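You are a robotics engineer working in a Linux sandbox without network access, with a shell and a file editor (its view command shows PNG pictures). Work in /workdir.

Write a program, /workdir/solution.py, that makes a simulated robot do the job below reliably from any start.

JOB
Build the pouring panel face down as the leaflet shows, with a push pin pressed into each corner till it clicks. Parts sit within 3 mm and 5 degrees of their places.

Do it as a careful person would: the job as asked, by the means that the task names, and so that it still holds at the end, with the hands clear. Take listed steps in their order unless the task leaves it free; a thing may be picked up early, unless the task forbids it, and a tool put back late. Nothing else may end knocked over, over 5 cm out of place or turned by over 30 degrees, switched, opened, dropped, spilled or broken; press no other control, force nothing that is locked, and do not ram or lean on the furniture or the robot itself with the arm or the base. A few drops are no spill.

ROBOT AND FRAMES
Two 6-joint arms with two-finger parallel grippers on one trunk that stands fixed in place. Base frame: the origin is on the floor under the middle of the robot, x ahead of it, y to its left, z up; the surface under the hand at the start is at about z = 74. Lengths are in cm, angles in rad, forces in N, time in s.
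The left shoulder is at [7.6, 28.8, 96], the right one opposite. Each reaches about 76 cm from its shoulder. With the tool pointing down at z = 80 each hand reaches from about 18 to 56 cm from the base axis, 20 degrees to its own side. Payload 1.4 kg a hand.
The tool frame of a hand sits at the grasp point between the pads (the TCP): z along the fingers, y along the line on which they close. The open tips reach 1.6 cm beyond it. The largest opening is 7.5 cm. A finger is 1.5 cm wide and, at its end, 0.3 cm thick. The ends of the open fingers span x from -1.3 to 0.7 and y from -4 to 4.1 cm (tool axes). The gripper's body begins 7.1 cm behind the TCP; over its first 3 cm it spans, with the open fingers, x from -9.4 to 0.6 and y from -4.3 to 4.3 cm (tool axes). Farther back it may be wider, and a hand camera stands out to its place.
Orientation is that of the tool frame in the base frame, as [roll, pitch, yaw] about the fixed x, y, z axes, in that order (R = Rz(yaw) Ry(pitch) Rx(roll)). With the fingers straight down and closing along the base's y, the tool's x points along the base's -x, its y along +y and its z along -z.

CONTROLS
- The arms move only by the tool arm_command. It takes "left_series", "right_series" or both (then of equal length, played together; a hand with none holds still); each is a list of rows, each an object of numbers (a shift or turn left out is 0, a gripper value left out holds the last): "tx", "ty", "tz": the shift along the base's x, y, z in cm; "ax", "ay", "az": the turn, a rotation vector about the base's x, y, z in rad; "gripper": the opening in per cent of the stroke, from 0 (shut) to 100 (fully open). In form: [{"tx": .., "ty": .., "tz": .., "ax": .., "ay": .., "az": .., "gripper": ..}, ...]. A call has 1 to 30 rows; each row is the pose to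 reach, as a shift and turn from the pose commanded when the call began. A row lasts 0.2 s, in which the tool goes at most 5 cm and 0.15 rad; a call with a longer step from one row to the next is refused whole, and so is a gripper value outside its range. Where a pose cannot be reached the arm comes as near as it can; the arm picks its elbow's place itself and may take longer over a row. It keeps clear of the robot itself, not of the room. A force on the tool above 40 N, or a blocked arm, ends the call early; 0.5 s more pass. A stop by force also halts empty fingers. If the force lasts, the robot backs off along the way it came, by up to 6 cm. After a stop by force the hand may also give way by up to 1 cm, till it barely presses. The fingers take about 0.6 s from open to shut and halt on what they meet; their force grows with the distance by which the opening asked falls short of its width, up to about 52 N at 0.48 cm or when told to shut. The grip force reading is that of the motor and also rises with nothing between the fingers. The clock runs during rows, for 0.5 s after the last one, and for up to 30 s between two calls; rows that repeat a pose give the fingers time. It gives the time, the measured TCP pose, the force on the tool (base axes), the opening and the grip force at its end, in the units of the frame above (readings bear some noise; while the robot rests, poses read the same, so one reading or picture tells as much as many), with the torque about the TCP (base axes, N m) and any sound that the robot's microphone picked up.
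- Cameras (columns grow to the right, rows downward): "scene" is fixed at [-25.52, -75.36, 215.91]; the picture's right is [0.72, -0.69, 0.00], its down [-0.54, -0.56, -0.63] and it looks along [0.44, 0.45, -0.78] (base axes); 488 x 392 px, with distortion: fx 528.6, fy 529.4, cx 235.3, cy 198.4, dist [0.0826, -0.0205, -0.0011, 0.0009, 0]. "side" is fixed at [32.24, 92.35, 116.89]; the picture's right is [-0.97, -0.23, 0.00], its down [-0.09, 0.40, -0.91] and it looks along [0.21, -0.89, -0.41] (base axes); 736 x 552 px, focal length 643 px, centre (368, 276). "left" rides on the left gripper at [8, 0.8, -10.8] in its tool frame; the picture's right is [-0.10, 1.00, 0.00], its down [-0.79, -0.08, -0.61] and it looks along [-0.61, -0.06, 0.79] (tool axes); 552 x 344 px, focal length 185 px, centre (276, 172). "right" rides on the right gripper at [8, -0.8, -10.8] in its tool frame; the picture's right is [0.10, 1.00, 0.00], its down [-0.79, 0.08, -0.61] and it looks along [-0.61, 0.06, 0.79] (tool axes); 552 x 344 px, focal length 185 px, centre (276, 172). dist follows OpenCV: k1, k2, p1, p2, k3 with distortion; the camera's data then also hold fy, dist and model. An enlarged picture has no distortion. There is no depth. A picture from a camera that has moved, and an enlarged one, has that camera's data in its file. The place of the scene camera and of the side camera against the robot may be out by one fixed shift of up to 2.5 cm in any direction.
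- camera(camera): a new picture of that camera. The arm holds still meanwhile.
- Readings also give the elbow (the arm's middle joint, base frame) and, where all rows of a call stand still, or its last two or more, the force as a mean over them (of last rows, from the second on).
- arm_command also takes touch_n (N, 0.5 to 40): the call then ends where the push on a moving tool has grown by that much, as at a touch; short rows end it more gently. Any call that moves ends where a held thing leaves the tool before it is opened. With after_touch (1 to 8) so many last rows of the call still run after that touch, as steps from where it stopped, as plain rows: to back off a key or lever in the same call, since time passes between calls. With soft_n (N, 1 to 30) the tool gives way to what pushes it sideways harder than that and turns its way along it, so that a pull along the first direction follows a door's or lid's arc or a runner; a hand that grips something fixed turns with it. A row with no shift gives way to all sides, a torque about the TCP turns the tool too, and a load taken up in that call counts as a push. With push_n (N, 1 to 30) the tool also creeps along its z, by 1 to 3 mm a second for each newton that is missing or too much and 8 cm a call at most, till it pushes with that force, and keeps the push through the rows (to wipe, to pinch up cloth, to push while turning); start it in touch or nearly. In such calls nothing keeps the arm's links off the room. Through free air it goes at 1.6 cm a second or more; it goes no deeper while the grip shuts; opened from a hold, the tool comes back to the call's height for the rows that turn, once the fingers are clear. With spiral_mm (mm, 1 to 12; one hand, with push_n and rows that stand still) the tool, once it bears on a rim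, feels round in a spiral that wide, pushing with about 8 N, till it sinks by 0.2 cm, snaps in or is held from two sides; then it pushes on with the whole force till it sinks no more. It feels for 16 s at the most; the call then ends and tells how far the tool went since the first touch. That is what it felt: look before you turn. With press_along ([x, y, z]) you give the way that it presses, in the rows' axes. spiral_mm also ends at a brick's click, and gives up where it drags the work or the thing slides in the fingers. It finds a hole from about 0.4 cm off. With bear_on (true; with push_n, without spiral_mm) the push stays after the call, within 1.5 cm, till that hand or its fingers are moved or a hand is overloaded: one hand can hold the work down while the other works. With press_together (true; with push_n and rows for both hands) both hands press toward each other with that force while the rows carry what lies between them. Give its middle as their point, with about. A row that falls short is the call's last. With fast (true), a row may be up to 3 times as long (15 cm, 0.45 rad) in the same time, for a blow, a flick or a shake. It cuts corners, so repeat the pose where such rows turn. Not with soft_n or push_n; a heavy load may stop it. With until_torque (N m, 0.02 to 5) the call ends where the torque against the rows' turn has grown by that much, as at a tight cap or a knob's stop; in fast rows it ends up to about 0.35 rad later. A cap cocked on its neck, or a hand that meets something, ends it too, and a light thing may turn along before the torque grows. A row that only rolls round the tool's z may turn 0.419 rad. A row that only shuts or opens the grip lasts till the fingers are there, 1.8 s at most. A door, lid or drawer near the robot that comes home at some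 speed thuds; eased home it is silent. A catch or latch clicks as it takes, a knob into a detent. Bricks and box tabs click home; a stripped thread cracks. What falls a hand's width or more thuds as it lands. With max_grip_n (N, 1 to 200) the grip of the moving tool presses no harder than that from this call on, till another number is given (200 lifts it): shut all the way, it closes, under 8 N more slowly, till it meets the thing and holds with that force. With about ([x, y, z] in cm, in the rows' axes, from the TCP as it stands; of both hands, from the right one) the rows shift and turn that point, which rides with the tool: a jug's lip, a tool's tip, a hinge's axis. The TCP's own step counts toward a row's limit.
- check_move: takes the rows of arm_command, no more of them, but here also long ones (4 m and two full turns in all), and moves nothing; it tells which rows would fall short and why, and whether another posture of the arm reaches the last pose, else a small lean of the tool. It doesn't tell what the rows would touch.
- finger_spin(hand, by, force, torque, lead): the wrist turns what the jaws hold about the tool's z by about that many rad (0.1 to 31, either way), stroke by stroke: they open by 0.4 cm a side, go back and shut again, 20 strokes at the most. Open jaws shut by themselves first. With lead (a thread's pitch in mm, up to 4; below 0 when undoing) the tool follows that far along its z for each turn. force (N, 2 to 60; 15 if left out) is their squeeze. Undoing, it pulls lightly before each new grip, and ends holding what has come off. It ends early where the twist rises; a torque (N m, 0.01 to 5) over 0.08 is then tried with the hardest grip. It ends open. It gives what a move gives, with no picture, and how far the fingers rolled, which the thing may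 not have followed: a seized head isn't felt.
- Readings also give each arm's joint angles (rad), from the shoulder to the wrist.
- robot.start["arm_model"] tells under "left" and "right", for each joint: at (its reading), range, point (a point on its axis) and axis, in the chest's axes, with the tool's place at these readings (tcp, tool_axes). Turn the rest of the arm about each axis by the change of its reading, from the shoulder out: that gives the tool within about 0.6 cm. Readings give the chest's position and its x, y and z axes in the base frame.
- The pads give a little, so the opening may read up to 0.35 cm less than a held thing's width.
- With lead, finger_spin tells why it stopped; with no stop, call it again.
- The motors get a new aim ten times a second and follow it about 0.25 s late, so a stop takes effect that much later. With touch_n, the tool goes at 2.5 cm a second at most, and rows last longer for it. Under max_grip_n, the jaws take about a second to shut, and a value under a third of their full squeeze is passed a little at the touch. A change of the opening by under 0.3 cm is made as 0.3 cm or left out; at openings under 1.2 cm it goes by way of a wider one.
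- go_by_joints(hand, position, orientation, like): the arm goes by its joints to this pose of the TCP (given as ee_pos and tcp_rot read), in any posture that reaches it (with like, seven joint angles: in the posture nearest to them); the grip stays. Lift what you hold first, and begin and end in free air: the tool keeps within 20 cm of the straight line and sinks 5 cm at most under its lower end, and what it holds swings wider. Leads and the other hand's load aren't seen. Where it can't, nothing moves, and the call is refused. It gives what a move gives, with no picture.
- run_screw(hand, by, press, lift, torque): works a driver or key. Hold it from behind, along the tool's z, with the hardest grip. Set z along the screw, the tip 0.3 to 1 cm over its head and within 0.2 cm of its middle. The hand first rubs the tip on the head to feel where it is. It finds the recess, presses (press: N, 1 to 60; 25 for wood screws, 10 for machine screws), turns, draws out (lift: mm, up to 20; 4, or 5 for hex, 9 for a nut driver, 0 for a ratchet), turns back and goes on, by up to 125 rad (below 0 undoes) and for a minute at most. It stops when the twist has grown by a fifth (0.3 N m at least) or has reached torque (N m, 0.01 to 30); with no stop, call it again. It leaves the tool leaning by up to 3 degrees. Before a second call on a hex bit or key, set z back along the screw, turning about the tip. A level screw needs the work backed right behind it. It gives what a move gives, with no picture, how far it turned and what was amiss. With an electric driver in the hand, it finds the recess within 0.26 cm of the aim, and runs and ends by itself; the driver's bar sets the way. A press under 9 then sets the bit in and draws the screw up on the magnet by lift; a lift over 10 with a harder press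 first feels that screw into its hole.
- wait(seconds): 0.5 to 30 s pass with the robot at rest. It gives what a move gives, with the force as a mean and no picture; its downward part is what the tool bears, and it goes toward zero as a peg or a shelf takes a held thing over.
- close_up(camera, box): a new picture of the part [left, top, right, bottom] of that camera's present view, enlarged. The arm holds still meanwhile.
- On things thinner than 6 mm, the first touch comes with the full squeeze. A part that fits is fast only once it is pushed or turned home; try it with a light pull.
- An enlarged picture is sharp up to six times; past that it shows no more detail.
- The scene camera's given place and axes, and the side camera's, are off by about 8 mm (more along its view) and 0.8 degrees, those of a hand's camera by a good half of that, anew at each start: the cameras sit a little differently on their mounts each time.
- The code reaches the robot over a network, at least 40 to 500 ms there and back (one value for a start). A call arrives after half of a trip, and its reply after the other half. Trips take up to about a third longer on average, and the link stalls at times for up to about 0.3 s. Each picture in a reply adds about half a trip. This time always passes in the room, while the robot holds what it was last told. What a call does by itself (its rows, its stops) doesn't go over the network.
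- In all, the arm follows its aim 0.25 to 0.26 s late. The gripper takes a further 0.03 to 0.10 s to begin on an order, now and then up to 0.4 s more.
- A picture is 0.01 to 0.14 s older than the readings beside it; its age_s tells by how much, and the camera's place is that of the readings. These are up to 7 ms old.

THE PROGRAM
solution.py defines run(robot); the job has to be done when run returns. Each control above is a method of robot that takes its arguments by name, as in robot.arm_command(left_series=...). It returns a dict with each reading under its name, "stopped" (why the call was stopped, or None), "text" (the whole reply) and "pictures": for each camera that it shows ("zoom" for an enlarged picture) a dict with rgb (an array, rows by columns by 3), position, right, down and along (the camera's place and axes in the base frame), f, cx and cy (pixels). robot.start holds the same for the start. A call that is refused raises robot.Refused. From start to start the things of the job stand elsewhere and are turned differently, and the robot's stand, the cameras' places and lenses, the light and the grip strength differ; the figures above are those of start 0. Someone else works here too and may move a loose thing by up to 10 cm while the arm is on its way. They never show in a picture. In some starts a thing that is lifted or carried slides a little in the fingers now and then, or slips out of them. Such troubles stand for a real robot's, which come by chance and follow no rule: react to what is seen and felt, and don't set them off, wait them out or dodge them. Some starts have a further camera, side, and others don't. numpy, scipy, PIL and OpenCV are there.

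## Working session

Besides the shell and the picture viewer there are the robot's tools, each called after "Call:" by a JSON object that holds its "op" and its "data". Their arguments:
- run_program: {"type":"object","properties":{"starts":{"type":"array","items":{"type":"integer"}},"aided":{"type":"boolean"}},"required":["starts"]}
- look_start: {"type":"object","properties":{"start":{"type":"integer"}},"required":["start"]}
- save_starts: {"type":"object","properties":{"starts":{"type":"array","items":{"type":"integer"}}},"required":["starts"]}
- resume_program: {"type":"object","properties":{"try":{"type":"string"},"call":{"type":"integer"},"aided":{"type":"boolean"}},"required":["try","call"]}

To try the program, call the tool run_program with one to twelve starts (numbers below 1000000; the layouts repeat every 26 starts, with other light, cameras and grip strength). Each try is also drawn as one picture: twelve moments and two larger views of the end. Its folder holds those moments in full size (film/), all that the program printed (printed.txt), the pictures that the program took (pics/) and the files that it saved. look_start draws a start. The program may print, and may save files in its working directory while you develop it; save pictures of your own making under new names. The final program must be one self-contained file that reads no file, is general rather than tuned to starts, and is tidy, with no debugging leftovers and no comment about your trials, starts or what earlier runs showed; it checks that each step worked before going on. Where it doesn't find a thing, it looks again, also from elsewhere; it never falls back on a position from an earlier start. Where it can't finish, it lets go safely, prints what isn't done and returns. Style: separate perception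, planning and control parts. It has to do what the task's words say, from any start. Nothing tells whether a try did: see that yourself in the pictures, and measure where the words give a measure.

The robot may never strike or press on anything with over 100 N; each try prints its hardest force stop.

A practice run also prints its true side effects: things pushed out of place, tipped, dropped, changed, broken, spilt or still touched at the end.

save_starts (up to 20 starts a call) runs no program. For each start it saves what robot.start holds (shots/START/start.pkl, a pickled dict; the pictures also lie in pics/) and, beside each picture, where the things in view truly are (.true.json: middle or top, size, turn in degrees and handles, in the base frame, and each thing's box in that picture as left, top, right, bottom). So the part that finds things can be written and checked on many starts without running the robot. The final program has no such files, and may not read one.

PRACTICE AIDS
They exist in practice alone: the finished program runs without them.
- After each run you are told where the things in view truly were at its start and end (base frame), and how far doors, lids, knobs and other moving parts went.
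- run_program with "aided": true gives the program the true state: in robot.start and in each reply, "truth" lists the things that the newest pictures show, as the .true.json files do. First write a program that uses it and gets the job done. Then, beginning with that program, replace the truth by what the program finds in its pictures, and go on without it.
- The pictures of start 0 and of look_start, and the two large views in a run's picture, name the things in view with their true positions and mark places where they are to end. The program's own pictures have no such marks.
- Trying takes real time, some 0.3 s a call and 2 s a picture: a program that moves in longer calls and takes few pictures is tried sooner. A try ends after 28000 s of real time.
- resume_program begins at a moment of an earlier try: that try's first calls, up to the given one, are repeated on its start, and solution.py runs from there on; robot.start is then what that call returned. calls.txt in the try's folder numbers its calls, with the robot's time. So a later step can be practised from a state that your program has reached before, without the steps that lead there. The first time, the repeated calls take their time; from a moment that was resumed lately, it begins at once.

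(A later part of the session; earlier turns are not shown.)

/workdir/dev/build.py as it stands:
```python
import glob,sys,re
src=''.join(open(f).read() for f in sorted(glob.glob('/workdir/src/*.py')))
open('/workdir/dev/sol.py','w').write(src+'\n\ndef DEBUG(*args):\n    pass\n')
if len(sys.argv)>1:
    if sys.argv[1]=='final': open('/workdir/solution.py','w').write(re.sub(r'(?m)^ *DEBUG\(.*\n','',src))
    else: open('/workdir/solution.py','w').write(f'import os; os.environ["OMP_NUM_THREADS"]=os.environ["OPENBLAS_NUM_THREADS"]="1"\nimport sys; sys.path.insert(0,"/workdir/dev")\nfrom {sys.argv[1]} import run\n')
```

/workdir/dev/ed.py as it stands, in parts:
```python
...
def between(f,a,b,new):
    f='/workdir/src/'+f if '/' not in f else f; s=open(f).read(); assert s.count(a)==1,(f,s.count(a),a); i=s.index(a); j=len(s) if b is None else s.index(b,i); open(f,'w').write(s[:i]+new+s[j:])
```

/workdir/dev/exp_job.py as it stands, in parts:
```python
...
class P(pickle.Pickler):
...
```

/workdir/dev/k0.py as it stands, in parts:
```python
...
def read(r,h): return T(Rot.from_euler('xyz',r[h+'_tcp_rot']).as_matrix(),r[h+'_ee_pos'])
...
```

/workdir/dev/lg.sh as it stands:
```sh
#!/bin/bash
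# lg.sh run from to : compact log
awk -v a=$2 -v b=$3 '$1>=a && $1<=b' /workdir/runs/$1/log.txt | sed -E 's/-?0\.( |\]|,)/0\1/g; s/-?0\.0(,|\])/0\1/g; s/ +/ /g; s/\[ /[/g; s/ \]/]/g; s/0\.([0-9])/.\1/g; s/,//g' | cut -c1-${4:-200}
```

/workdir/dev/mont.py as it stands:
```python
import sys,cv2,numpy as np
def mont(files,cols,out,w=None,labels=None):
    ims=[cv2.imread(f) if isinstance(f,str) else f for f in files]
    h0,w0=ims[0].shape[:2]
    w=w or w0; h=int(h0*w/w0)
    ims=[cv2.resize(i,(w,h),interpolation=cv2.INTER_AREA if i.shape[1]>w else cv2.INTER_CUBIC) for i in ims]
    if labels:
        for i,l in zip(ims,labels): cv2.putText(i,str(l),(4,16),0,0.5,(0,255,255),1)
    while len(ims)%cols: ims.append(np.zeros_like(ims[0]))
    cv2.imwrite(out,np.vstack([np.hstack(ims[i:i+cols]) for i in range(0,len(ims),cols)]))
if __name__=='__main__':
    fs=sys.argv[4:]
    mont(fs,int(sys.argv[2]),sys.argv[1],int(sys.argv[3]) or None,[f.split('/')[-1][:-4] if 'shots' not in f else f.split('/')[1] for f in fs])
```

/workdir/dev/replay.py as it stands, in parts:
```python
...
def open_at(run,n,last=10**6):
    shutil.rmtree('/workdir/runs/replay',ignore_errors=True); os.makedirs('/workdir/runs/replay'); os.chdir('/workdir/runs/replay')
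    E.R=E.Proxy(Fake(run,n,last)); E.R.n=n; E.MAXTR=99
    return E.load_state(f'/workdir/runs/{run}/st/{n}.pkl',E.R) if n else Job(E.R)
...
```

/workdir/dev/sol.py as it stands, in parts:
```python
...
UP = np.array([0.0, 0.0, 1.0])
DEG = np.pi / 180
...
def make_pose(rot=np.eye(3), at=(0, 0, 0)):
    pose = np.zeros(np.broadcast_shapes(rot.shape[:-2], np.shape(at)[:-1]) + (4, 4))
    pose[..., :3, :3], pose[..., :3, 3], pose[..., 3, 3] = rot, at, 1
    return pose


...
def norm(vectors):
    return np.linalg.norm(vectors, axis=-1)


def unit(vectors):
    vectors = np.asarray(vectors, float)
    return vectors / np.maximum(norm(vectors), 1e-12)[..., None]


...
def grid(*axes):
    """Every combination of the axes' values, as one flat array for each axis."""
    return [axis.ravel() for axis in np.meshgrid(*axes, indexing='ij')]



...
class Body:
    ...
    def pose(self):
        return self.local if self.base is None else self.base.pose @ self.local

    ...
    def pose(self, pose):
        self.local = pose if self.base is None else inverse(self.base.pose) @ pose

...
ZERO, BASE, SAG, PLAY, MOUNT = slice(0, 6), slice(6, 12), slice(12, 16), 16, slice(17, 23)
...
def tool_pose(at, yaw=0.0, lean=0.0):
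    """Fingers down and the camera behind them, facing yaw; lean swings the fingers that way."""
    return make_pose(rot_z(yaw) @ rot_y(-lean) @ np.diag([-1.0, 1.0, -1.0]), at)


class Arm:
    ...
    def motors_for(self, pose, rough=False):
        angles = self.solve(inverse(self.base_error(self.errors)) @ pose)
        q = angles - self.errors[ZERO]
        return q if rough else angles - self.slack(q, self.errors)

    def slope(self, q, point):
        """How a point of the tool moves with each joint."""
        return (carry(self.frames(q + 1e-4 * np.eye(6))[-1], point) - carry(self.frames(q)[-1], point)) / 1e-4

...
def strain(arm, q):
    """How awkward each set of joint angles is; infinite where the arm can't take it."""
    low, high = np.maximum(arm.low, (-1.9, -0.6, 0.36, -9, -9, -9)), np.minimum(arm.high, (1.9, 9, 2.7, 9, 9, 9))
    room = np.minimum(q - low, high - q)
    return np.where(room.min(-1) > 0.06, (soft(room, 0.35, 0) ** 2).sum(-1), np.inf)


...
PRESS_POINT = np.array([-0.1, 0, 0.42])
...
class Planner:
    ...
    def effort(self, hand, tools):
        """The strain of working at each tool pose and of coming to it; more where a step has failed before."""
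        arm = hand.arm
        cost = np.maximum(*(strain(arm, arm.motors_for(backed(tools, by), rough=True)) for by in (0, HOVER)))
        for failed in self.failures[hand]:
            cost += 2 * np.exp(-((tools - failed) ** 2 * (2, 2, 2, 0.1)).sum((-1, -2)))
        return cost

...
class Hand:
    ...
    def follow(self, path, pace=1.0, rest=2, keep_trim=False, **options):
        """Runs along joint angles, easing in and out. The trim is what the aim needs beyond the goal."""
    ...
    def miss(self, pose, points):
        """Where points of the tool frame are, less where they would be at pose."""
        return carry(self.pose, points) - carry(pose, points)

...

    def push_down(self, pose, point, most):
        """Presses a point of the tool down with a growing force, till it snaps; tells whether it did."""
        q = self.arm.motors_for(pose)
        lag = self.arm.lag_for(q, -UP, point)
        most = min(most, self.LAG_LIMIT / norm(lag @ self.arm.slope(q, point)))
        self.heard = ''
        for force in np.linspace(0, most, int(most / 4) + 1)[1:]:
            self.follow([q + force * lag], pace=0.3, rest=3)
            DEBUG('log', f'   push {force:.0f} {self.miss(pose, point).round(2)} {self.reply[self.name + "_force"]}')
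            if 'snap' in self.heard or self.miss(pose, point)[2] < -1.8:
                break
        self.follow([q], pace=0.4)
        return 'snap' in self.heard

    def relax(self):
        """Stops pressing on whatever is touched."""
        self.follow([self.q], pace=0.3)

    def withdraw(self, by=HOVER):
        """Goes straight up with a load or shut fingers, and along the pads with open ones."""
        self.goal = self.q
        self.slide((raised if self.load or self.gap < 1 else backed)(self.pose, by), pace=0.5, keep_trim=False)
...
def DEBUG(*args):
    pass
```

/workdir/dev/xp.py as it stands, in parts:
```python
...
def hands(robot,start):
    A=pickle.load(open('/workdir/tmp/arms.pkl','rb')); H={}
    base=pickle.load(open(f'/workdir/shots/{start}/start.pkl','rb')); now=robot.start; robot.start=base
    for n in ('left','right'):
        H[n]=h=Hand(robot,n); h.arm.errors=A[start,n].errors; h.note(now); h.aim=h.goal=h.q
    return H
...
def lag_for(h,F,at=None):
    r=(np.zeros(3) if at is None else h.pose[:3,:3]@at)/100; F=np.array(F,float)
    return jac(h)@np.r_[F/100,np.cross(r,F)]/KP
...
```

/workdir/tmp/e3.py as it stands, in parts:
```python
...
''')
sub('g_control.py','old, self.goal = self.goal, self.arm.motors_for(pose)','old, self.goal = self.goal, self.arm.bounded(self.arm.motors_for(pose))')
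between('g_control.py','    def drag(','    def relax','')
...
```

View /workdir/tmp/p.png

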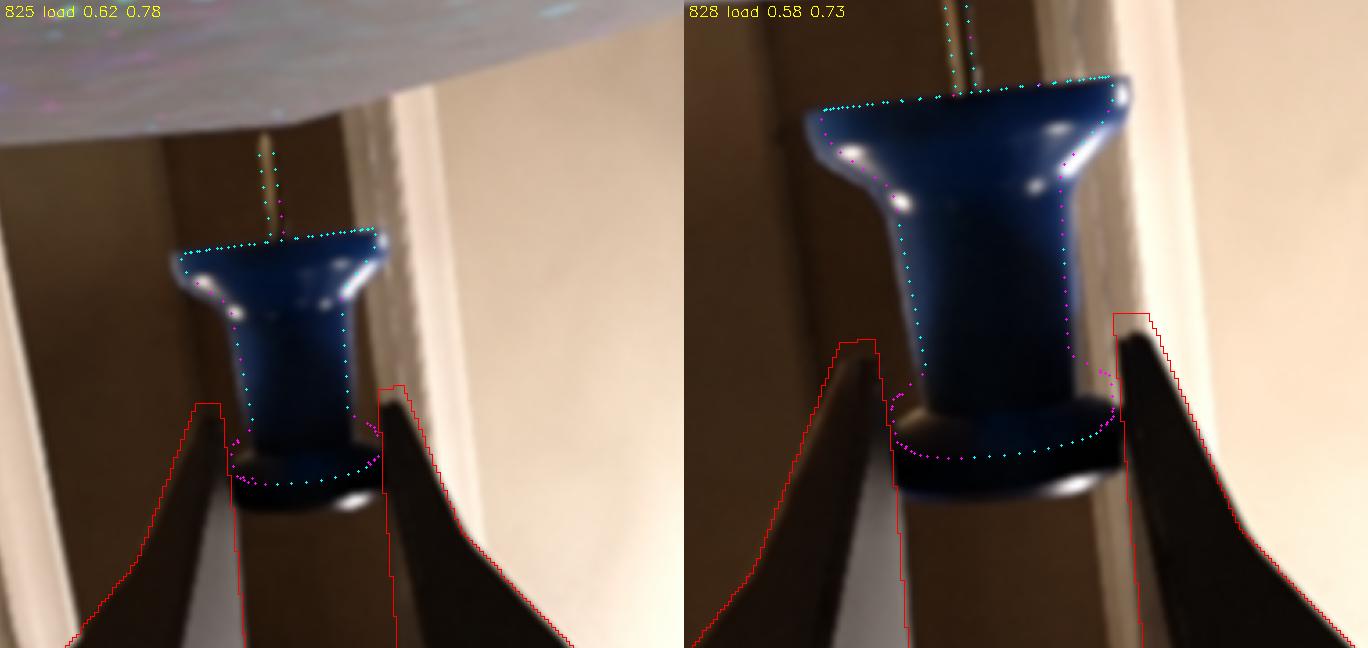

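```bash
cd /workdir; export OMP_NUM_THREADS=1; cat tmp/rp.py; python3 tmp/rp.py 037_start19 327 341 left; python3 tmp/tx.py 037_start19 left 298 339 | cut -c1-500; python3 tmp/tx.py 037_start17 right 363 | cut -c1-500; python3 tmp/rp.py 037_start0 915 919 right; cat src/e_kinematics.py
```

```text
import sys; sys.path.insert(0,'/workdir/dev')
import replay; from xp import *
R=replay.replies(sys.argv[1]); h=sys.argv[4]
for n in range(int(sys.argv[2]),int(sys.argv[3])+1):
    k,o=R[n]
    if k=='arm_command': print(n,round(o['clock'],1),np.array(o[h+'_ee_pos']),np.array(o[h+'_force']),np.array(o[h+'_ft_torque']),o[h+'_finger_gap'],o[h+'_finger_force'],np.delete(o[h+'_joint angles'],2)*1000,o.get('heard') or '')
327 480.4 [59.26 11.91 81.03] [ 9.6 -1.2 -1.7] [-0.01 -0.01 -0.02] 2.36 53.0 [ 129. 1342.  489. 1234. 1131. 1707.] 
330 483.1 [58.8  11.94 78.73] [-5.5  1.1  0. ] [0.28 0.01 0.05] 2.36 53.0 [ 127. 1477.  307. 1328. 1119. 1705.] 
331 484.0 [60.96 11.61 81.54] [-6.4  1.7  1.2] [-0.03 -0.07  0.  ] 2.36 53.0 [ 129. 1417.  328. 1250. 1122. 1705.] 
332 485.0 [60.04 11.63 79.86] [-5.4  0.6 -0.4] [ 0.   -0.02 -0.03] 2.36 52.9 [ 131. 1400.  424. 1213. 1121. 1707.] 
333 486.0 [59.4  11.62 79.77] [-21.6   2.6   0.3] [-0.06 -0.06 -0.04] 2.36 52.9 [ 133. 1401.  422. 1244. 1121. 1709.] 
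336 487.7 [60.11 11.53 80.16] [-8.9  1.3  0.7] [-0.09 -0.07  0.03] 2.36 52.9 [ 133. 1407.  396. 1230. 1126. 1714.] 
337 488.7 [59.98 11.56 79.93] [-2.7  0.7  0.8] [-0.08  0.05 -0.02] 2.36 52.7 [ 133. 1412.  396. 1236. 1126. 1714.] 
338 489.7 [59.71 11.5  79.65] [-37.5   4.7   3. ] [ 0.28 -0.09 -0.03] 2.36 53.5 [ 134. 1401.  428. 1223. 1121. 1714.] 
339 490.7 [59.44 11.57 79.  ] [ 9.6 -0.1 -0.6] [0.08 0.05 0.02] 2.36 53.3 [ 133. 1408.  440. 1218. 1115. 1714.] 
340 492.9 [58.89 11.74 82.98] [-15.6   2.   -3.4] [-0.13 -0.31  0.  ] 2.36 53.3 [ 131. 1365.  368. 1349. 1114. 1712.] 
298 [55.13  0.87 93.2 ] [ 3.  -2.2 -1.4] [0.51 1.14 0.3  1.23 1.6  0.49] elbow [28.69, 17.4, 107.08] ["left hand out of reach, approached as far as the arm can: row 15 (row 15: the arm can't take that pose from this posture; short by 0.5 cm and 0.052 rad)"]
339 [59.44 11.57 79.  ] [ 9.6 -0.1 -0.6] [0.13 1.41 0.44 1.22 1.11 1.71] elbow [33.79, 26.28, 100.3] ['stopped in row 2 (left hand): the force on the tool passed its limit at 40 N (the readings are from after the stop); the commanded pose is now the measured one']
363 [51.04 -2.36 91.29] [-3.5 -2.   1.5] [ 0.71  1.2   0.29  1.38  2.09 -0.09] elbow [26.2, -12.62, 105.51] ["right hand out of reach, approached as far as the arm can: row 18 (row 18: the arm can't take that pose from this posture; short by 2.0 cm and 0.105 rad)"]
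916 1169.5 [55.55 -4.45 87.99] [-6.4 -4.6 -1.8] [ 0.02 -0.02  0.05] 3.98 0.1 [ 513. 1168.  421. 1253. 1904.  969.] 
917 1170.7 [55.26 -4.43 86.01] [4.4 2.7 1.3] [-0.02  0.05  0.01] 3.98 0.0 [ 513. 1190.  450. 1234. 1902.  986.] 
918 1171.8 [54.81 -4.5  85.47] [7.2 4.1 0.2] [-0.06  0.04 -0.05] 3.98 0.0 [ 513. 1157.  534. 1194. 1892.  983.] 
919 1176.1 [55.33 -4.12 87.49] [-0.9  0.1  0.5] [-0.04  0.   -0.02] 3.98 0.1 [ 447. 1239.  298. 1271. 1306. -585.] 


# =============================================================== kinematics

SHOULDER_OUT, UPPER_ARM, FOREARM, FOREARM_OFFSET, WRIST = 2.0, 26.4, 24.5, 6.0, 7.4
WRIST_TO_TCP = np.array([4.4, 0.0, 16.63])
STIFFNESS = np.array([80, 80, 75, 10, 10, 10])     # of the motors, in N m / rad
LINK_MASSES = ((1, (0, 0, 13), 1.2), (2, (-5, 0, 12), 1.0), (3, (0, 0, 5), 0.45), (4, (0, 0, 3), 0.35),
               (5, (0, 0, 8), 0.7))

# What the motors' readings leave out, each with its usual size and its spread.
ZERO, BASE, SAG, PLAY, MOUNT = slice(0, 6), slice(6, 12), slice(12, 16), 16, slice(17, 23)
ERROR_MEAN = np.r_[np.zeros(10), -DEG, 0, np.array([0.05, 0.05, 0.55, 1.1, 0.15]) * DEG, np.zeros(6)]
ERROR_SPREAD = np.r_[np.array([0.5, 0.6, 0.6, 3, 3, 3]) * DEG, 1.2, 0.8, 0.5, np.array([0.3, 0.6, 0.6]) * DEG,
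                     np.array([0.03, 0.07, 0.12, 0.35, 0.03]) * DEG, 0.4, 0.4, 0.5, np.full(3, 0.4 * DEG)]


def read_pose(reply, name):
    return make_pose(Rotation.from_euler('xyz', reply[name + '_tcp_rot']).as_matrix(), reply[name + '_ee_pos'])


def tool_pose(at, yaw=0.0, lean=0.0):
    """Fingers down and the camera behind them, facing yaw; lean swings the fingers that way."""
    return make_pose(rot_z(yaw) @ rot_y(-lean) @ np.diag([-1.0, 1.0, -1.0]), at)


class Arm:
    """One arm: as its motors see it (frames, solve), and as it truly stands (links, tool, motors_for)."""

    def __init__(self, name, start):
        model = start['arm_model'][name]
        self.name = name
        self.side = -1 if name == 'left' else 1
        self.low, self.high = np.delete(model['range'], 2, axis=0).T
        self.root = np.array(start['chest position']) + [*model['point'][0][:2], model['point'][1][2]]
        self.errors = ERROR_MEAN.copy()
        self.nominal_mount = inverse(read_pose(start, name)) @ picture_pose(start['pictures'][name])

    def frames(self, angles):
        q = np.moveaxis(angles, -1, 0)
        steps = (make_pose(rot_z(self.side * q[0]), self.root),
                 make_pose(rot_y(q[1]), (SHOULDER_OUT, 0, 0)),
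                 make_pose(rot_y(q[2]), (0, 0, UPPER_ARM)),
                 make_pose(rot_y(q[3]), (-FOREARM_OFFSET, 0, FOREARM)),
                 make_pose(rot_x(self.side * (q[4] - np.pi / 2)), (0, 0, WRIST)),
                 make_pose(rot_z(self.side * q[5])),
                 make_pose(at=WRIST_TO_TCP))
        return list(itertools.accumulate(steps, np.matmul))

    def solve(self, pose):
        """The joint angles for a tool pose, elbow up; beyond its length the arm is stretched nearly straight."""
        wrist = pose[..., :3, 3] - pose[..., :3, :3] @ WRIST_TO_TCP - self.root
        heading = np.arctan2(wrist[..., 1], wrist[..., 0])
        local = rot_z(-heading) @ pose[..., :3, :3]
        pitch = np.arctan2(local[..., 0, 2], local[..., 2, 2]) % (2 * np.pi)
        swing = -np.arcsin(np.clip(local[..., 1, 2], -1, 1))
        roll = yaw_of(rot_x(-swing) @ rot_y(-pitch) @ local)
        out = norm(wrist[..., :2]) - SHOULDER_OUT - WRIST * np.sin(pitch)
        up = wrist[..., 2] - WRIST * np.cos(pitch)
        forearm = np.hypot(FOREARM, FOREARM_OFFSET)
        cosine = np.clip((out ** 2 + up ** 2 - UPPER_ARM ** 2 - forearm ** 2) / (2 * UPPER_ARM * forearm), -1, 0.994)
        bend = np.arccos(cosine)
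        shoulder = np.arctan2(out, up) - np.arctan2(forearm * np.sin(bend), UPPER_ARM + forearm * cosine)
        elbow = bend + np.arctan2(FOREARM_OFFSET, FOREARM)
        return np.stack([self.side * heading, shoulder, elbow, pitch - shoulder - elbow,
                         np.pi / 2 + self.side * swing, self.side * roll], -1)

    def bounded(self, q):
        """The nearest joint angles that keep off the stops."""
        return np.clip(q, self.low + 0.03, self.high - 0.03)

    def slack(self, q, errors):
        """How far the links stand from the motors' angles."""
        frames = self.frames(q)
        slack = errors[ZERO] + np.zeros_like(q)
        for joint, give in zip((1, 2, 3, 4), errors[SAG]):
            axis = frames[4][..., :3, 0] * self.side if joint == 4 else frames[0][..., :3, 1]
            lever = sum(mass * (carry(frames[link], at) - frames[joint][..., :3, 3])
                        for link, at, mass in LINK_MASSES if link >= joint)
            slack[..., joint] += give * 0.098 * (lever[..., 0] * axis[..., 1] - lever[..., 1] * axis[..., 0])
        return slack

    def base_error(self, errors):
        return nudged(make_pose(at=self.root), errors[BASE]) @ make_pose(at=-self.root)

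    def links(self, q, play=0.0, errors=None):
        """The true frames; play, from -1 to 1, tells on which side the first joint's gear bears."""
        errors = self.errors if errors is None else errors
        angles = q + self.slack(q, errors)
        angles[..., 0] -= play * errors[PLAY]
        base = self.base_error(errors)
        return [base @ frame for frame in self.frames(angles)]

    def tool(self, q, play=0.0):
        return self.links(q, play)[-1]

    def mount(self, errors=None):
        """The camera's pose in the tool frame."""
        return nudged(self.nominal_mount, (self.errors if errors is None else errors)[MOUNT])

    def motors_for(self, pose, rough=False):
        angles = self.solve(inverse(self.base_error(self.errors)) @ pose)
        q = angles - self.errors[ZERO]
        return q if rough else angles - self.slack(q, self.errors)

    def slope(self, q, point):
        """How a point of the tool moves with each joint."""
        return (carry(self.frames(q + 1e-4 * np.eye(6))[-1], point) - carry(self.frames(q)[-1], point)) / 1e-4

    def lag_for(self, q, force, point):
        """How far the motors must aim beyond q for a point of the tool to push with that force."""
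        return self.slope(q, point) @ force / 100 * (1 / STIFFNESS + np.r_[0, self.errors[SAG], 0])

    def steepest(self, pose, points):
        """The turn of one joint alone that takes the points 1 cm lower most steeply, and the way that they go."""
        slopes = np.array([self.slope(self.motors_for(pose), point) for point in points])
        mean = slopes.mean(0)
        joint = np.argmax(np.abs(mean[:, 2]) / (norm(mean) + norm(np.ptp(slopes, axis=0)) + 3))
        return -np.eye(6)[joint] / mean[joint, 2], -mean[joint] / mean[joint, 2]


class Calibration:
    """Learns an arm's errors from how its camera saw the panel; with anchored, the panel's place is known."""

    SIGHTING_DOUBT = spread(0.06, 0.002)

    def __init__(self, arm, panel, anchored):
        self.arm, self.panel = arm, panel
        self.mean = np.r_[ERROR_MEAN, panel.pose[:2, 3], yaw_of(panel.pose)]
        self.spread = np.r_[ERROR_SPREAD, np.array([6, 6, 0.2]) * (1e-4 if anchored else 1)]
        self.state = np.zeros(len(self.mean))
        self.covariance = np.eye(len(self.mean))
        self.sightings = []

    def unpack(self, state):
        *errors, x, y, yaw = self.mean + self.spread * state
        return np.array(errors), flat_pose(x, y, PANEL_Z, yaw)

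    def predict(self, state, q, play):
        errors, panel = self.unpack(state)
        return inverse(panel) @ self.arm.links(q, play, errors)[-1] @ self.arm.mount(errors)

    def doubt(self, q):
        """The covariance of the camera's pose against the panel at these joint angles."""
        trials = np.array([self.predict(self.state + step, q, 0.0) for step in 1e-3 * np.eye(len(self.state))])
        slope = step_between(self.panel.pose @ self.predict(self.state, q, 0.0), self.panel.pose @ trials) / 1e-3
        return np.einsum('a...i,ab,b...j->...ij', slope, self.covariance, slope, optimize=True)

    def add(self, q, play, camera, doubt):
        weight = np.linalg.cholesky(np.linalg.inv(doubt + self.SIGHTING_DOUBT))
        self.sightings.append((q, play, inverse(self.panel.pose) @ camera, weight))
        qs, plays, seen, weights = map(np.array, zip(*self.sightings))

        def misses(state):
            steps = step_between(self.panel.pose @ self.predict(state, qs, plays), self.panel.pose @ seen)
            scaled = (steps[:, None] @ weights)[:, 0]
            return np.r_[(scaled / (1 + (scaled ** 2).sum(1, keepdims=True) / 100) ** 0.25).ravel(), state]

        best = least_squares(misses, self.state, method='lm', xtol=1e-3, ftol=1e-3)
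        self.state, self.covariance = best.x, np.linalg.inv(best.jac.T @ best.jac)
        self.arm.errors, self.panel.pose = self.unpack(self.state)
        self.misfit = norm(best.fun[:6 * len(qs)].reshape(-1, 6))
```

```bash
cd /workdir; export OMP_NUM_THREADS=1 OPENBLAS_NUM_THREADS=1; cat > tmp/a.py <<'E'
import sys; sys.path.insert(0,'/workdir/dev')
import replay
from xp import *
job=replay.open_at('037_start0',823); sc,P=job.scene,job.planner
print(job.robot.hands[0].arm.low,job.robot.hands[0].arm.high,job.robot.hands[0].arm.errors[SAG])
yaw, lean = grid(np.arange(0, 360, 10) * DEG, np.arange(0, 41, 5) * DEG)
for x,y in ((56,-5),(53,-5),(50,-5),(56,5.5),(53,5.5),(58,-9.5),(58,13),(58,5.5),(38,0)):
    tools = tool_pose(np.array([x,y,79.3]), yaw, lean) @ make_pose(at=-PRESS_POINT); o=[]
    for h in job.robot.hands:
        c=P.effort(h,tools)
        for k in np.flatnonzero(c<1):
            q=h.arm.motors_for(tools[k]); lag=h.arm.lag_for(q,-UP,PRESS_POINT); d=lag@h.arm.slope(q,PRESS_POINT)
            lag2=lag*26; o.append((11.3/norm(d),h.name,round(np.degrees(yaw[k])),round(np.degrees(lean[k])),c[k].round(2),q.round(2),d.round(2),(c[k]+lean[k]+strain(h.arm,q+lag2)+40*lag2[3:]@lag2[3:]).round(2)))
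    print(x,y); print('   best',*max(o,key=lambda t:t[0])); print('   chosen',*min(o,key=lambda t:t[-1]))
E
python3 tmp/a.py; grep -h -B3 -A1 'snap' runs/037*/log.txt runs/031*/log.txt | grep -A1 snap | grep push | awk '{print $3}' | sort -n | uniq -c
```

```text
[-2.58 -1.54  0.03 -1.54  0.03 -2.06] [3.02 2.06 3.05 1.54 3.11 2.06] [0.   0.   0.01 0.02]
56 -5
   best 16.44776896379464 right 20 20 0.68 [0.47 1.19 0.7  0.87 1.56 0.1 ] [-0.33 -0.18 -0.58] 1.96
   chosen 15.757929277683624 right 350 25 0.03 [0.5  1.12 0.83 0.8  1.78 0.61] [-0.37 -0.18 -0.59] 1.73
53 -5
   best 19.731900174103625 right 350 15 0.73 [0.49 1.17 0.7  1.01 1.68 0.63] [-0.25 -0.15 -0.49] 1.26
   chosen 19.241504753924694 right 20 15 0.19 [0.49 1.14 0.77 0.93 1.55 0.12] [-0.27 -0.16 -0.5 ] 0.81
50 -5
   best 23.455534531484776 right 100 5 0.86 [ 0.57  1.16  0.73  1.18  1.43 -1.19] [-0.2  -0.09 -0.43] 1.04
   chosen 22.683501530040303 right 50 10 0.03 [ 0.52  1.11  0.83  0.99  1.45 -0.36] [-0.21 -0.13 -0.43] 0.25
56 5.5
   best 18.158249283232344 left 300 25 0.51 [ 0.39  1.19  0.71  0.93  1.29 -0.58] [-0.29  0.17 -0.53] 1.63
   chosen 17.615612267855614 left 0 25 0.09 [0.45 1.15 0.79 0.85 1.74 0.45] [-0.33  0.14 -0.53] 1.23
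53 5.5
   best 21.62083908725783 left 20 20 0.3 [0.47 1.16 0.76 1.04 1.81 0.82] [-0.24  0.1  -0.45] 0.77
   chosen 21.064866226571326 left 10 20 0.03 [0.47 1.12 0.83 0.96 1.76 0.65] [-0.26  0.11 -0.46] 0.55
58 -9.5
   best 16.43287452581696 right 20 20 0.62 [0.38 1.18 0.7  0.86 1.53 0.01] [-0.34 -0.15 -0.58] 1.91
   chosen 16.063088290219078 right 340 25 0.14 [0.42 1.15 0.78 0.85 1.82 0.7 ] [-0.37 -0.13 -0.58] 1.71
58 13
   best 19.00695380180749 left 300 25 0.24 [ 0.25  1.17  0.75  0.95  1.25 -0.72] [-0.29  0.13 -0.5 ] 1.29
   chosen 18.584123485813443 left 20 25 0.06 [0.32 1.14 0.81 0.9  1.83 0.66] [-0.33  0.07 -0.51] 1.06
58 5.5
   best 16.153112605979043 left 300 30 0.62 [ 0.36  1.22  0.69  0.87  1.23 -0.58] [-0.33  0.19 -0.59] 2.49
   chosen 15.443868542569465 left 0 30 0.03 [0.45 1.15 0.82 0.75 1.78 0.43] [-0.39  0.15 -0.6 ] 1.99
38 0
   best 35.80280044826969 left 300 0 0.14 [ 0.74  1.02  1.04  1.14  1.54 -0.28] [-0.03  0.01 -0.31] 1.11
   chosen 30.235678017407473 right 70 5 0.0 [ 0.78  0.87  1.29  0.86  1.47 -0.46] [-0.13 -0.13 -0.33] 0.11
      1 13
     10 17
      2 18
      2 19
      3 20
      2 21
      3 22
```

```bash
cd /workdir; export OMP_NUM_THREADS=1 OPENBLAS_NUM_THREADS=1; cat dev/ed.py; python3 - <<'E'
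import sys; sys.path.insert(0,'dev')
from ed import *
between('g_control','    def push_down(self, pose, point, most):','    def relax(self):','''    def push_down(self, pose, point, most):
        """Presses a point of the tool down with a growing force, till it snaps; tells whether it did.

        Far from the shoulder the arm gives way too much for a plumb push, so there it also pushes a little outward.
        """
        q = self.arm.motors_for(pose)
        outward = unit((pose[:3, 3] - self.arm.root) * (1, 1, 0))
        self.heard = ''
        for force in np.linspace(0, most, int(most / 4) + 1)[1:]:
            lags = [self.arm.lag_for(q, force * (slant * outward - UP), point) for slant in np.linspace(0, 0.35, 15)]
            lag = next((lag for lag in lags if norm(lag @ self.arm.slope(q, point)) < self.LAG_LIMIT), None)
            if lag is None:
                break
            self.follow([q + lag], pace=0.3, rest=3)
            DEBUG('log', f'   push {force:.0f} {self.miss(pose, point).round(2)} {self.reply[self.name + "_force"]} slant {0.025 * [l is lag for l in lags].index(True):.2f}')
            if 'snap' in self.heard or self.miss(pose, point)[2] < -1.8:
                break
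        self.follow([q], pace=0.4)
        return 'snap' in self.heard

''')
E
cat > dev/exp_one.py <<'E'
"""resume and do only a number of steps (dev/nsteps.txt)"""
import exp_job as E
from xp import *
n=[int(open('/workdir/dev/nsteps.txt').read())]
def dbg(tag,*a):
    E.dbg(tag,*a)
    if tag=='step':
        n[0]-=1
        if n[0]<0: raise KeyboardInterrupt
sol.DEBUG=dbg
run=E.run
E
echo 1 > dev/nsteps.txt; echo /workdir/runs/037_start0/st/823.pkl > dev/resume.txt; python3 dev/build.py exp_one; grep -n 'def push_down' -A3 dev/sol.py | head
```

```text
def sub(f,a,b):
    f='/workdir/src/'+f if '/' not in f else f; s=open(f).read(); assert s.count(a)==1,(f,s.count(a),a); open(f,'w').write(s.replace(a,b))
def between(f,a,b,new):
    f='/workdir/src/'+f if '/' not in f else f; s=open(f).read(); assert s.count(a)==1,(f,s.count(a),a); i=s.index(a); j=len(s) if b is None else s.index(b,i); open(f,'w').write(s[:i]+new+s[j:])
1647:    def push_down(self, pose, point, most):
1648-        """Presses a point of the tool down with a growing force, till it snaps; tells whether it did."""
1649-        q = self.arm.motors_for(pose)
1650-        lag = self.arm.lag_for(q, -UP, point)Traceback (most recent call last):
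  File "<stdin>", line 3, in <module>
  File "/workdir/dev/ed.py", line 4, in between
    f='/workdir/src/'+f if '/' not in f else f; s=open(f).read(); assert s.count(a)==1,(f,s.count(a),a); i=s.index(a); j=len(s) if b is None else s.index(b,i); open(f,'w').write(s[:i]+new+s[j:])
                                                  ~~~~^^^
FileNotFoundError: [Errno 2] No such file or directory: '/workdir/src/g_control'
```

Call:
{"op": "resume_program", "data": {"try": "037_start0", "call": 823}}

```text
start 0: the program ran to its end; ended at 1117 s after 57 calls; force stops 0; side effects: none; picture: runs/038_start0/film.png
truly, at the start (base frame, cm): long bar middle [48.2, 25.6, 75.0], turned -2.0 degrees; short bar middle [46.8, -15.7, 75.0], turned -10.0 degrees; long bar middle [31.2, 22.4, 75.0], turned -84.0 degrees; short bar middle [42.4, -22.8, 75.0], turned 173.0 degrees; corner block middle [40.2, 48.9, 74.9], turned -85.0 degrees; corner block middle [48.1, 35.8, 74.9], turned 115.0 degrees; corner block middle [40.4, -34.1, 74.9], turned 173.0 degrees; corner block middle [63.6, -6.9, 74.9], turned -136.0 degrees; blue push pin middle [80.3, -24.5, 75.2], turned 36.0 degrees; blue push pin middle [49.7, -37.0, 75.2], turned -102.0 degrees; blue push pin middle [62.1, -37.1, 75.2], turned -127.0 degrees; blue push pin middle [50.1, -29.1, 75.2], turned -92.0 degrees; birch panel middle [47.0, 7.0, 75.9], turned -90.0 degrees
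truly, at the end (base frame, cm): long bar middle [56.1, 7.0, 75.9], turned -90.0 degrees; short bar middle [47.1, -4.5, 75.9], turned 0.0 degrees; long bar middle [38.1, 7.0, 75.9], turned -90.0 degrees; short bar middle [47.2, 18.5, 75.9], turned 180.0 degrees; corner block middle [54.5, 16.9, 76.4], turned 0.0 degrees; corner block middle [39.8, 16.9, 76.4], turned 90.0 degrees; corner block middle [54.5, -2.9, 76.4], turned -89.0 degrees; corner block middle [39.8, -2.9, 76.4], turned 180.0 degrees; blue push pin middle [71.3, -38.8, 75.2], turned -141.0 degrees; blue push pin middle [56.1, -4.5, 78.4], turned -179.0 degrees; blue push pin middle [62.1, -37.1, 75.2], turned -127.0 degrees; blue push pin middle [56.1, 18.5, 78.4], turned -144.0 degrees; birch panel middle [47.1, 7.0, 75.9], turned -90.0 degrees; panel leaflet middle [81.8, 17.1, 87.3], turned -99.0 degrees
LEFT [0, 0, 0, 2] real 44 troubles []
```

```bash
cd /workdir; export OMP_NUM_THREADS=1 OPENBLAS_NUM_THREADS=1; dev/lg.sh 038_start0 823 900 120; python3 - <<'E'
import sys; sys.path.insert(0,'dev')
from ed import *
between('g_control.py','    def push_down(self, pose, point, most):','    def relax(self):','''    def push_down(self, pose, point, most):
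        """Presses a point of the tool down with a growing force, till it snaps; tells whether it did.

        Far from the shoulder the arm gives way too much for a plumb push, so there it also pushes a little outward.
        """
        q = self.arm.motors_for(pose)
        outward = unit((pose[:3, 3] - self.arm.root) * (1, 1, 0))
        self.heard = ''
        for force in np.linspace(0, most, int(most / 4) + 1)[1:]:
            lags = [self.arm.lag_for(q, force * (slant * outward - UP), point) for slant in np.linspace(0, 0.35, 15)]
            lag = next((lag for lag in lags if norm(lag @ self.arm.slope(q, point)) < self.LAG_LIMIT), None)
            if lag is None:
                break
            self.follow([q + lag], pace=0.3, rest=3)
            DEBUG('log', f'   push {force:.0f} {self.miss(pose, point).round(2)} {self.reply[self.name + "_force"]} slant {0.025 * [l is lag for l in lags].index(True):.2f}')
            if 'snap' in self.heard or self.miss(pose, point)[2] < -1.8:
                break
        self.follow([q], pace=0.4)
        return 'snap' in self.heard

''')
E
echo /workdir/runs/037_start0/st/991.pkl > dev/resume.txt; python3 dev/build.py exp_one; grep -c slant dev/sol.py
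```

```text
 823 press
 823 right q [.47 1.13 .78 .84 1.56 .1] lean 20
 827 inspect .83 all .81 off [[-.02 0 1.03]] tilt [-.01 .01]
 841 grip 1.82 [.07 -.04 1.08]
 842 push 4 [.05 -.05 .59] [-1.5 -1.0 5.6]
 843 push 8 [.02 -.07 .39] [3.7 2.3 11.3]
 852 grip 1.77 [.11 -.05 .57]
 853 push 4 [.04 -.07 .34] [-5.0 -2.6 6.1]
 854 push 8 [0 -.09 .23] [-6.5 -3.0 8.7]
 855 push 12 [-.03 -.14 .03] [-4.9 -1.9 13.0]
 856 push 17 [-.13 -.18 -.21] [-3.3 -2.2 18.2]
 871 grip 1.79 [-.22 -.03 .47]
 872 push 4 [-.12 -.17 .27] [-.1 .2 6.7]
 873 push 8 [-.18 -.24 .13] [-1.5 -1.2 9.5]
 874 push 12 [-.22 -.29 -.12] [-2.9 -1.2 13.8]
 875 ! snap | None
 875 push 17 [-.34 -.35 -.46] [.5 1.2 16.6]
 880 inspect .84 all .79 off [[-.01 .01 .1]] tilt [0 0]
2
```

Call:
{"op": "resume_program", "data": {"try": "037_start0", "call": 991}}

```text
start 0: the program ran to its end; ended at 1332 s after 38 calls; force stops 0; side effects: none; picture: runs/039_start0/film.png
truly, at the start (base frame, cm): long bar middle [48.2, 25.6, 75.0], turned -2.0 degrees; short bar middle [46.8, -15.7, 75.0], turned -10.0 degrees; long bar middle [31.2, 22.4, 75.0], turned -84.0 degrees; short bar middle [42.4, -22.8, 75.0], turned 173.0 degrees; corner block middle [40.2, 48.9, 74.9], turned -85.0 degrees; corner block middle [48.1, 35.8, 74.9], turned 115.0 degrees; corner block middle [40.4, -34.1, 74.9], turned 173.0 degrees; corner block middle [63.6, -6.9, 74.9], turned -136.0 degrees; blue push pin middle [80.3, -24.5, 75.2], turned 36.0 degrees; blue push pin middle [49.7, -37.0, 75.2], turned -102.0 degrees; blue push pin middle [62.1, -37.1, 75.2], turned -127.0 degrees; blue push pin middle [50.1, -29.1, 75.2], turned -92.0 degrees; birch panel middle [47.0, 7.0, 75.9], turned -90.0 degrees
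truly, at the end (base frame, cm): long bar middle [55.5, 6.1, 75.9], turned -93.0 degrees; short bar middle [46.0, -5.0, 75.9], turned -2.0 degrees; long bar middle [37.6, 6.9, 75.9], turned -93.0 degrees; short bar middle [47.1, 18.0, 75.9], turned 177.0 degrees; corner block middle [54.4, 16.0, 76.4], turned -3.0 degrees; corner block middle [39.6, 16.7, 76.4], turned 87.0 degrees; corner block middle [53.4, -3.8, 76.4], turned -92.0 degrees; corner block middle [38.8, -3.0, 76.4], turned 177.0 degrees; blue push pin middle [71.3, -38.8, 75.2], turned -141.0 degrees; blue push pin middle [55.0, -5.5, 78.4], turned -176.0 degrees; blue push pin middle [62.1, -37.1, 75.2], turned -127.0 degrees; blue push pin middle [56.0, 17.6, 78.4], turned -146.0 degrees; birch panel middle [46.5, 6.5, 75.9], turned -93.0 degrees; panel leaflet middle [81.8, 17.1, 87.3], turned -99.0 degrees
LEFT [0, 0, 0, 2] real 31 troubles []
```

```bash
cd /workdir; dev/lg.sh 039_start0 991 1200 120
```

```text
 991 press
 991 right q [.38 1.11 .82 .95 1.03 -1.16] lean 30
 994 inspect .86 all .66 off [[-.03 0 .43]] tilt [.02 -.02]
1011 grip 1.87 [.02 -.02 .82]
1012 push 4 [-.16 -.1 .66] [5.3 1.5 4.7] slant .00
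1013 push 8 [-.19 -.19 .47] [-6.3 -.9 7.5] slant .00
1019 grip 1.87 [.04 -.02 .75]
1020 push 4 [.04 -.1 .72] [2.6 1.0 4.9] slant .00
1021 push 9 [-.03 -.22 .52] [-4.5 -.3 7.8] slant .00
1022 push 13 [-.09 -.27 .37] [4.4 2.1 13.9] slant .00
1023 push 17 [-.23 -.33 .2] [-3.3 -.6 16.9] slant .03
1024 ! snap | None
1024 push 22 [0 -.36 -.19] [-3.3 -.9 2.7] slant .23
1029 inspect .88 all .71 off [[-.05 .05 .03]] tilt [.03 -.01]
```

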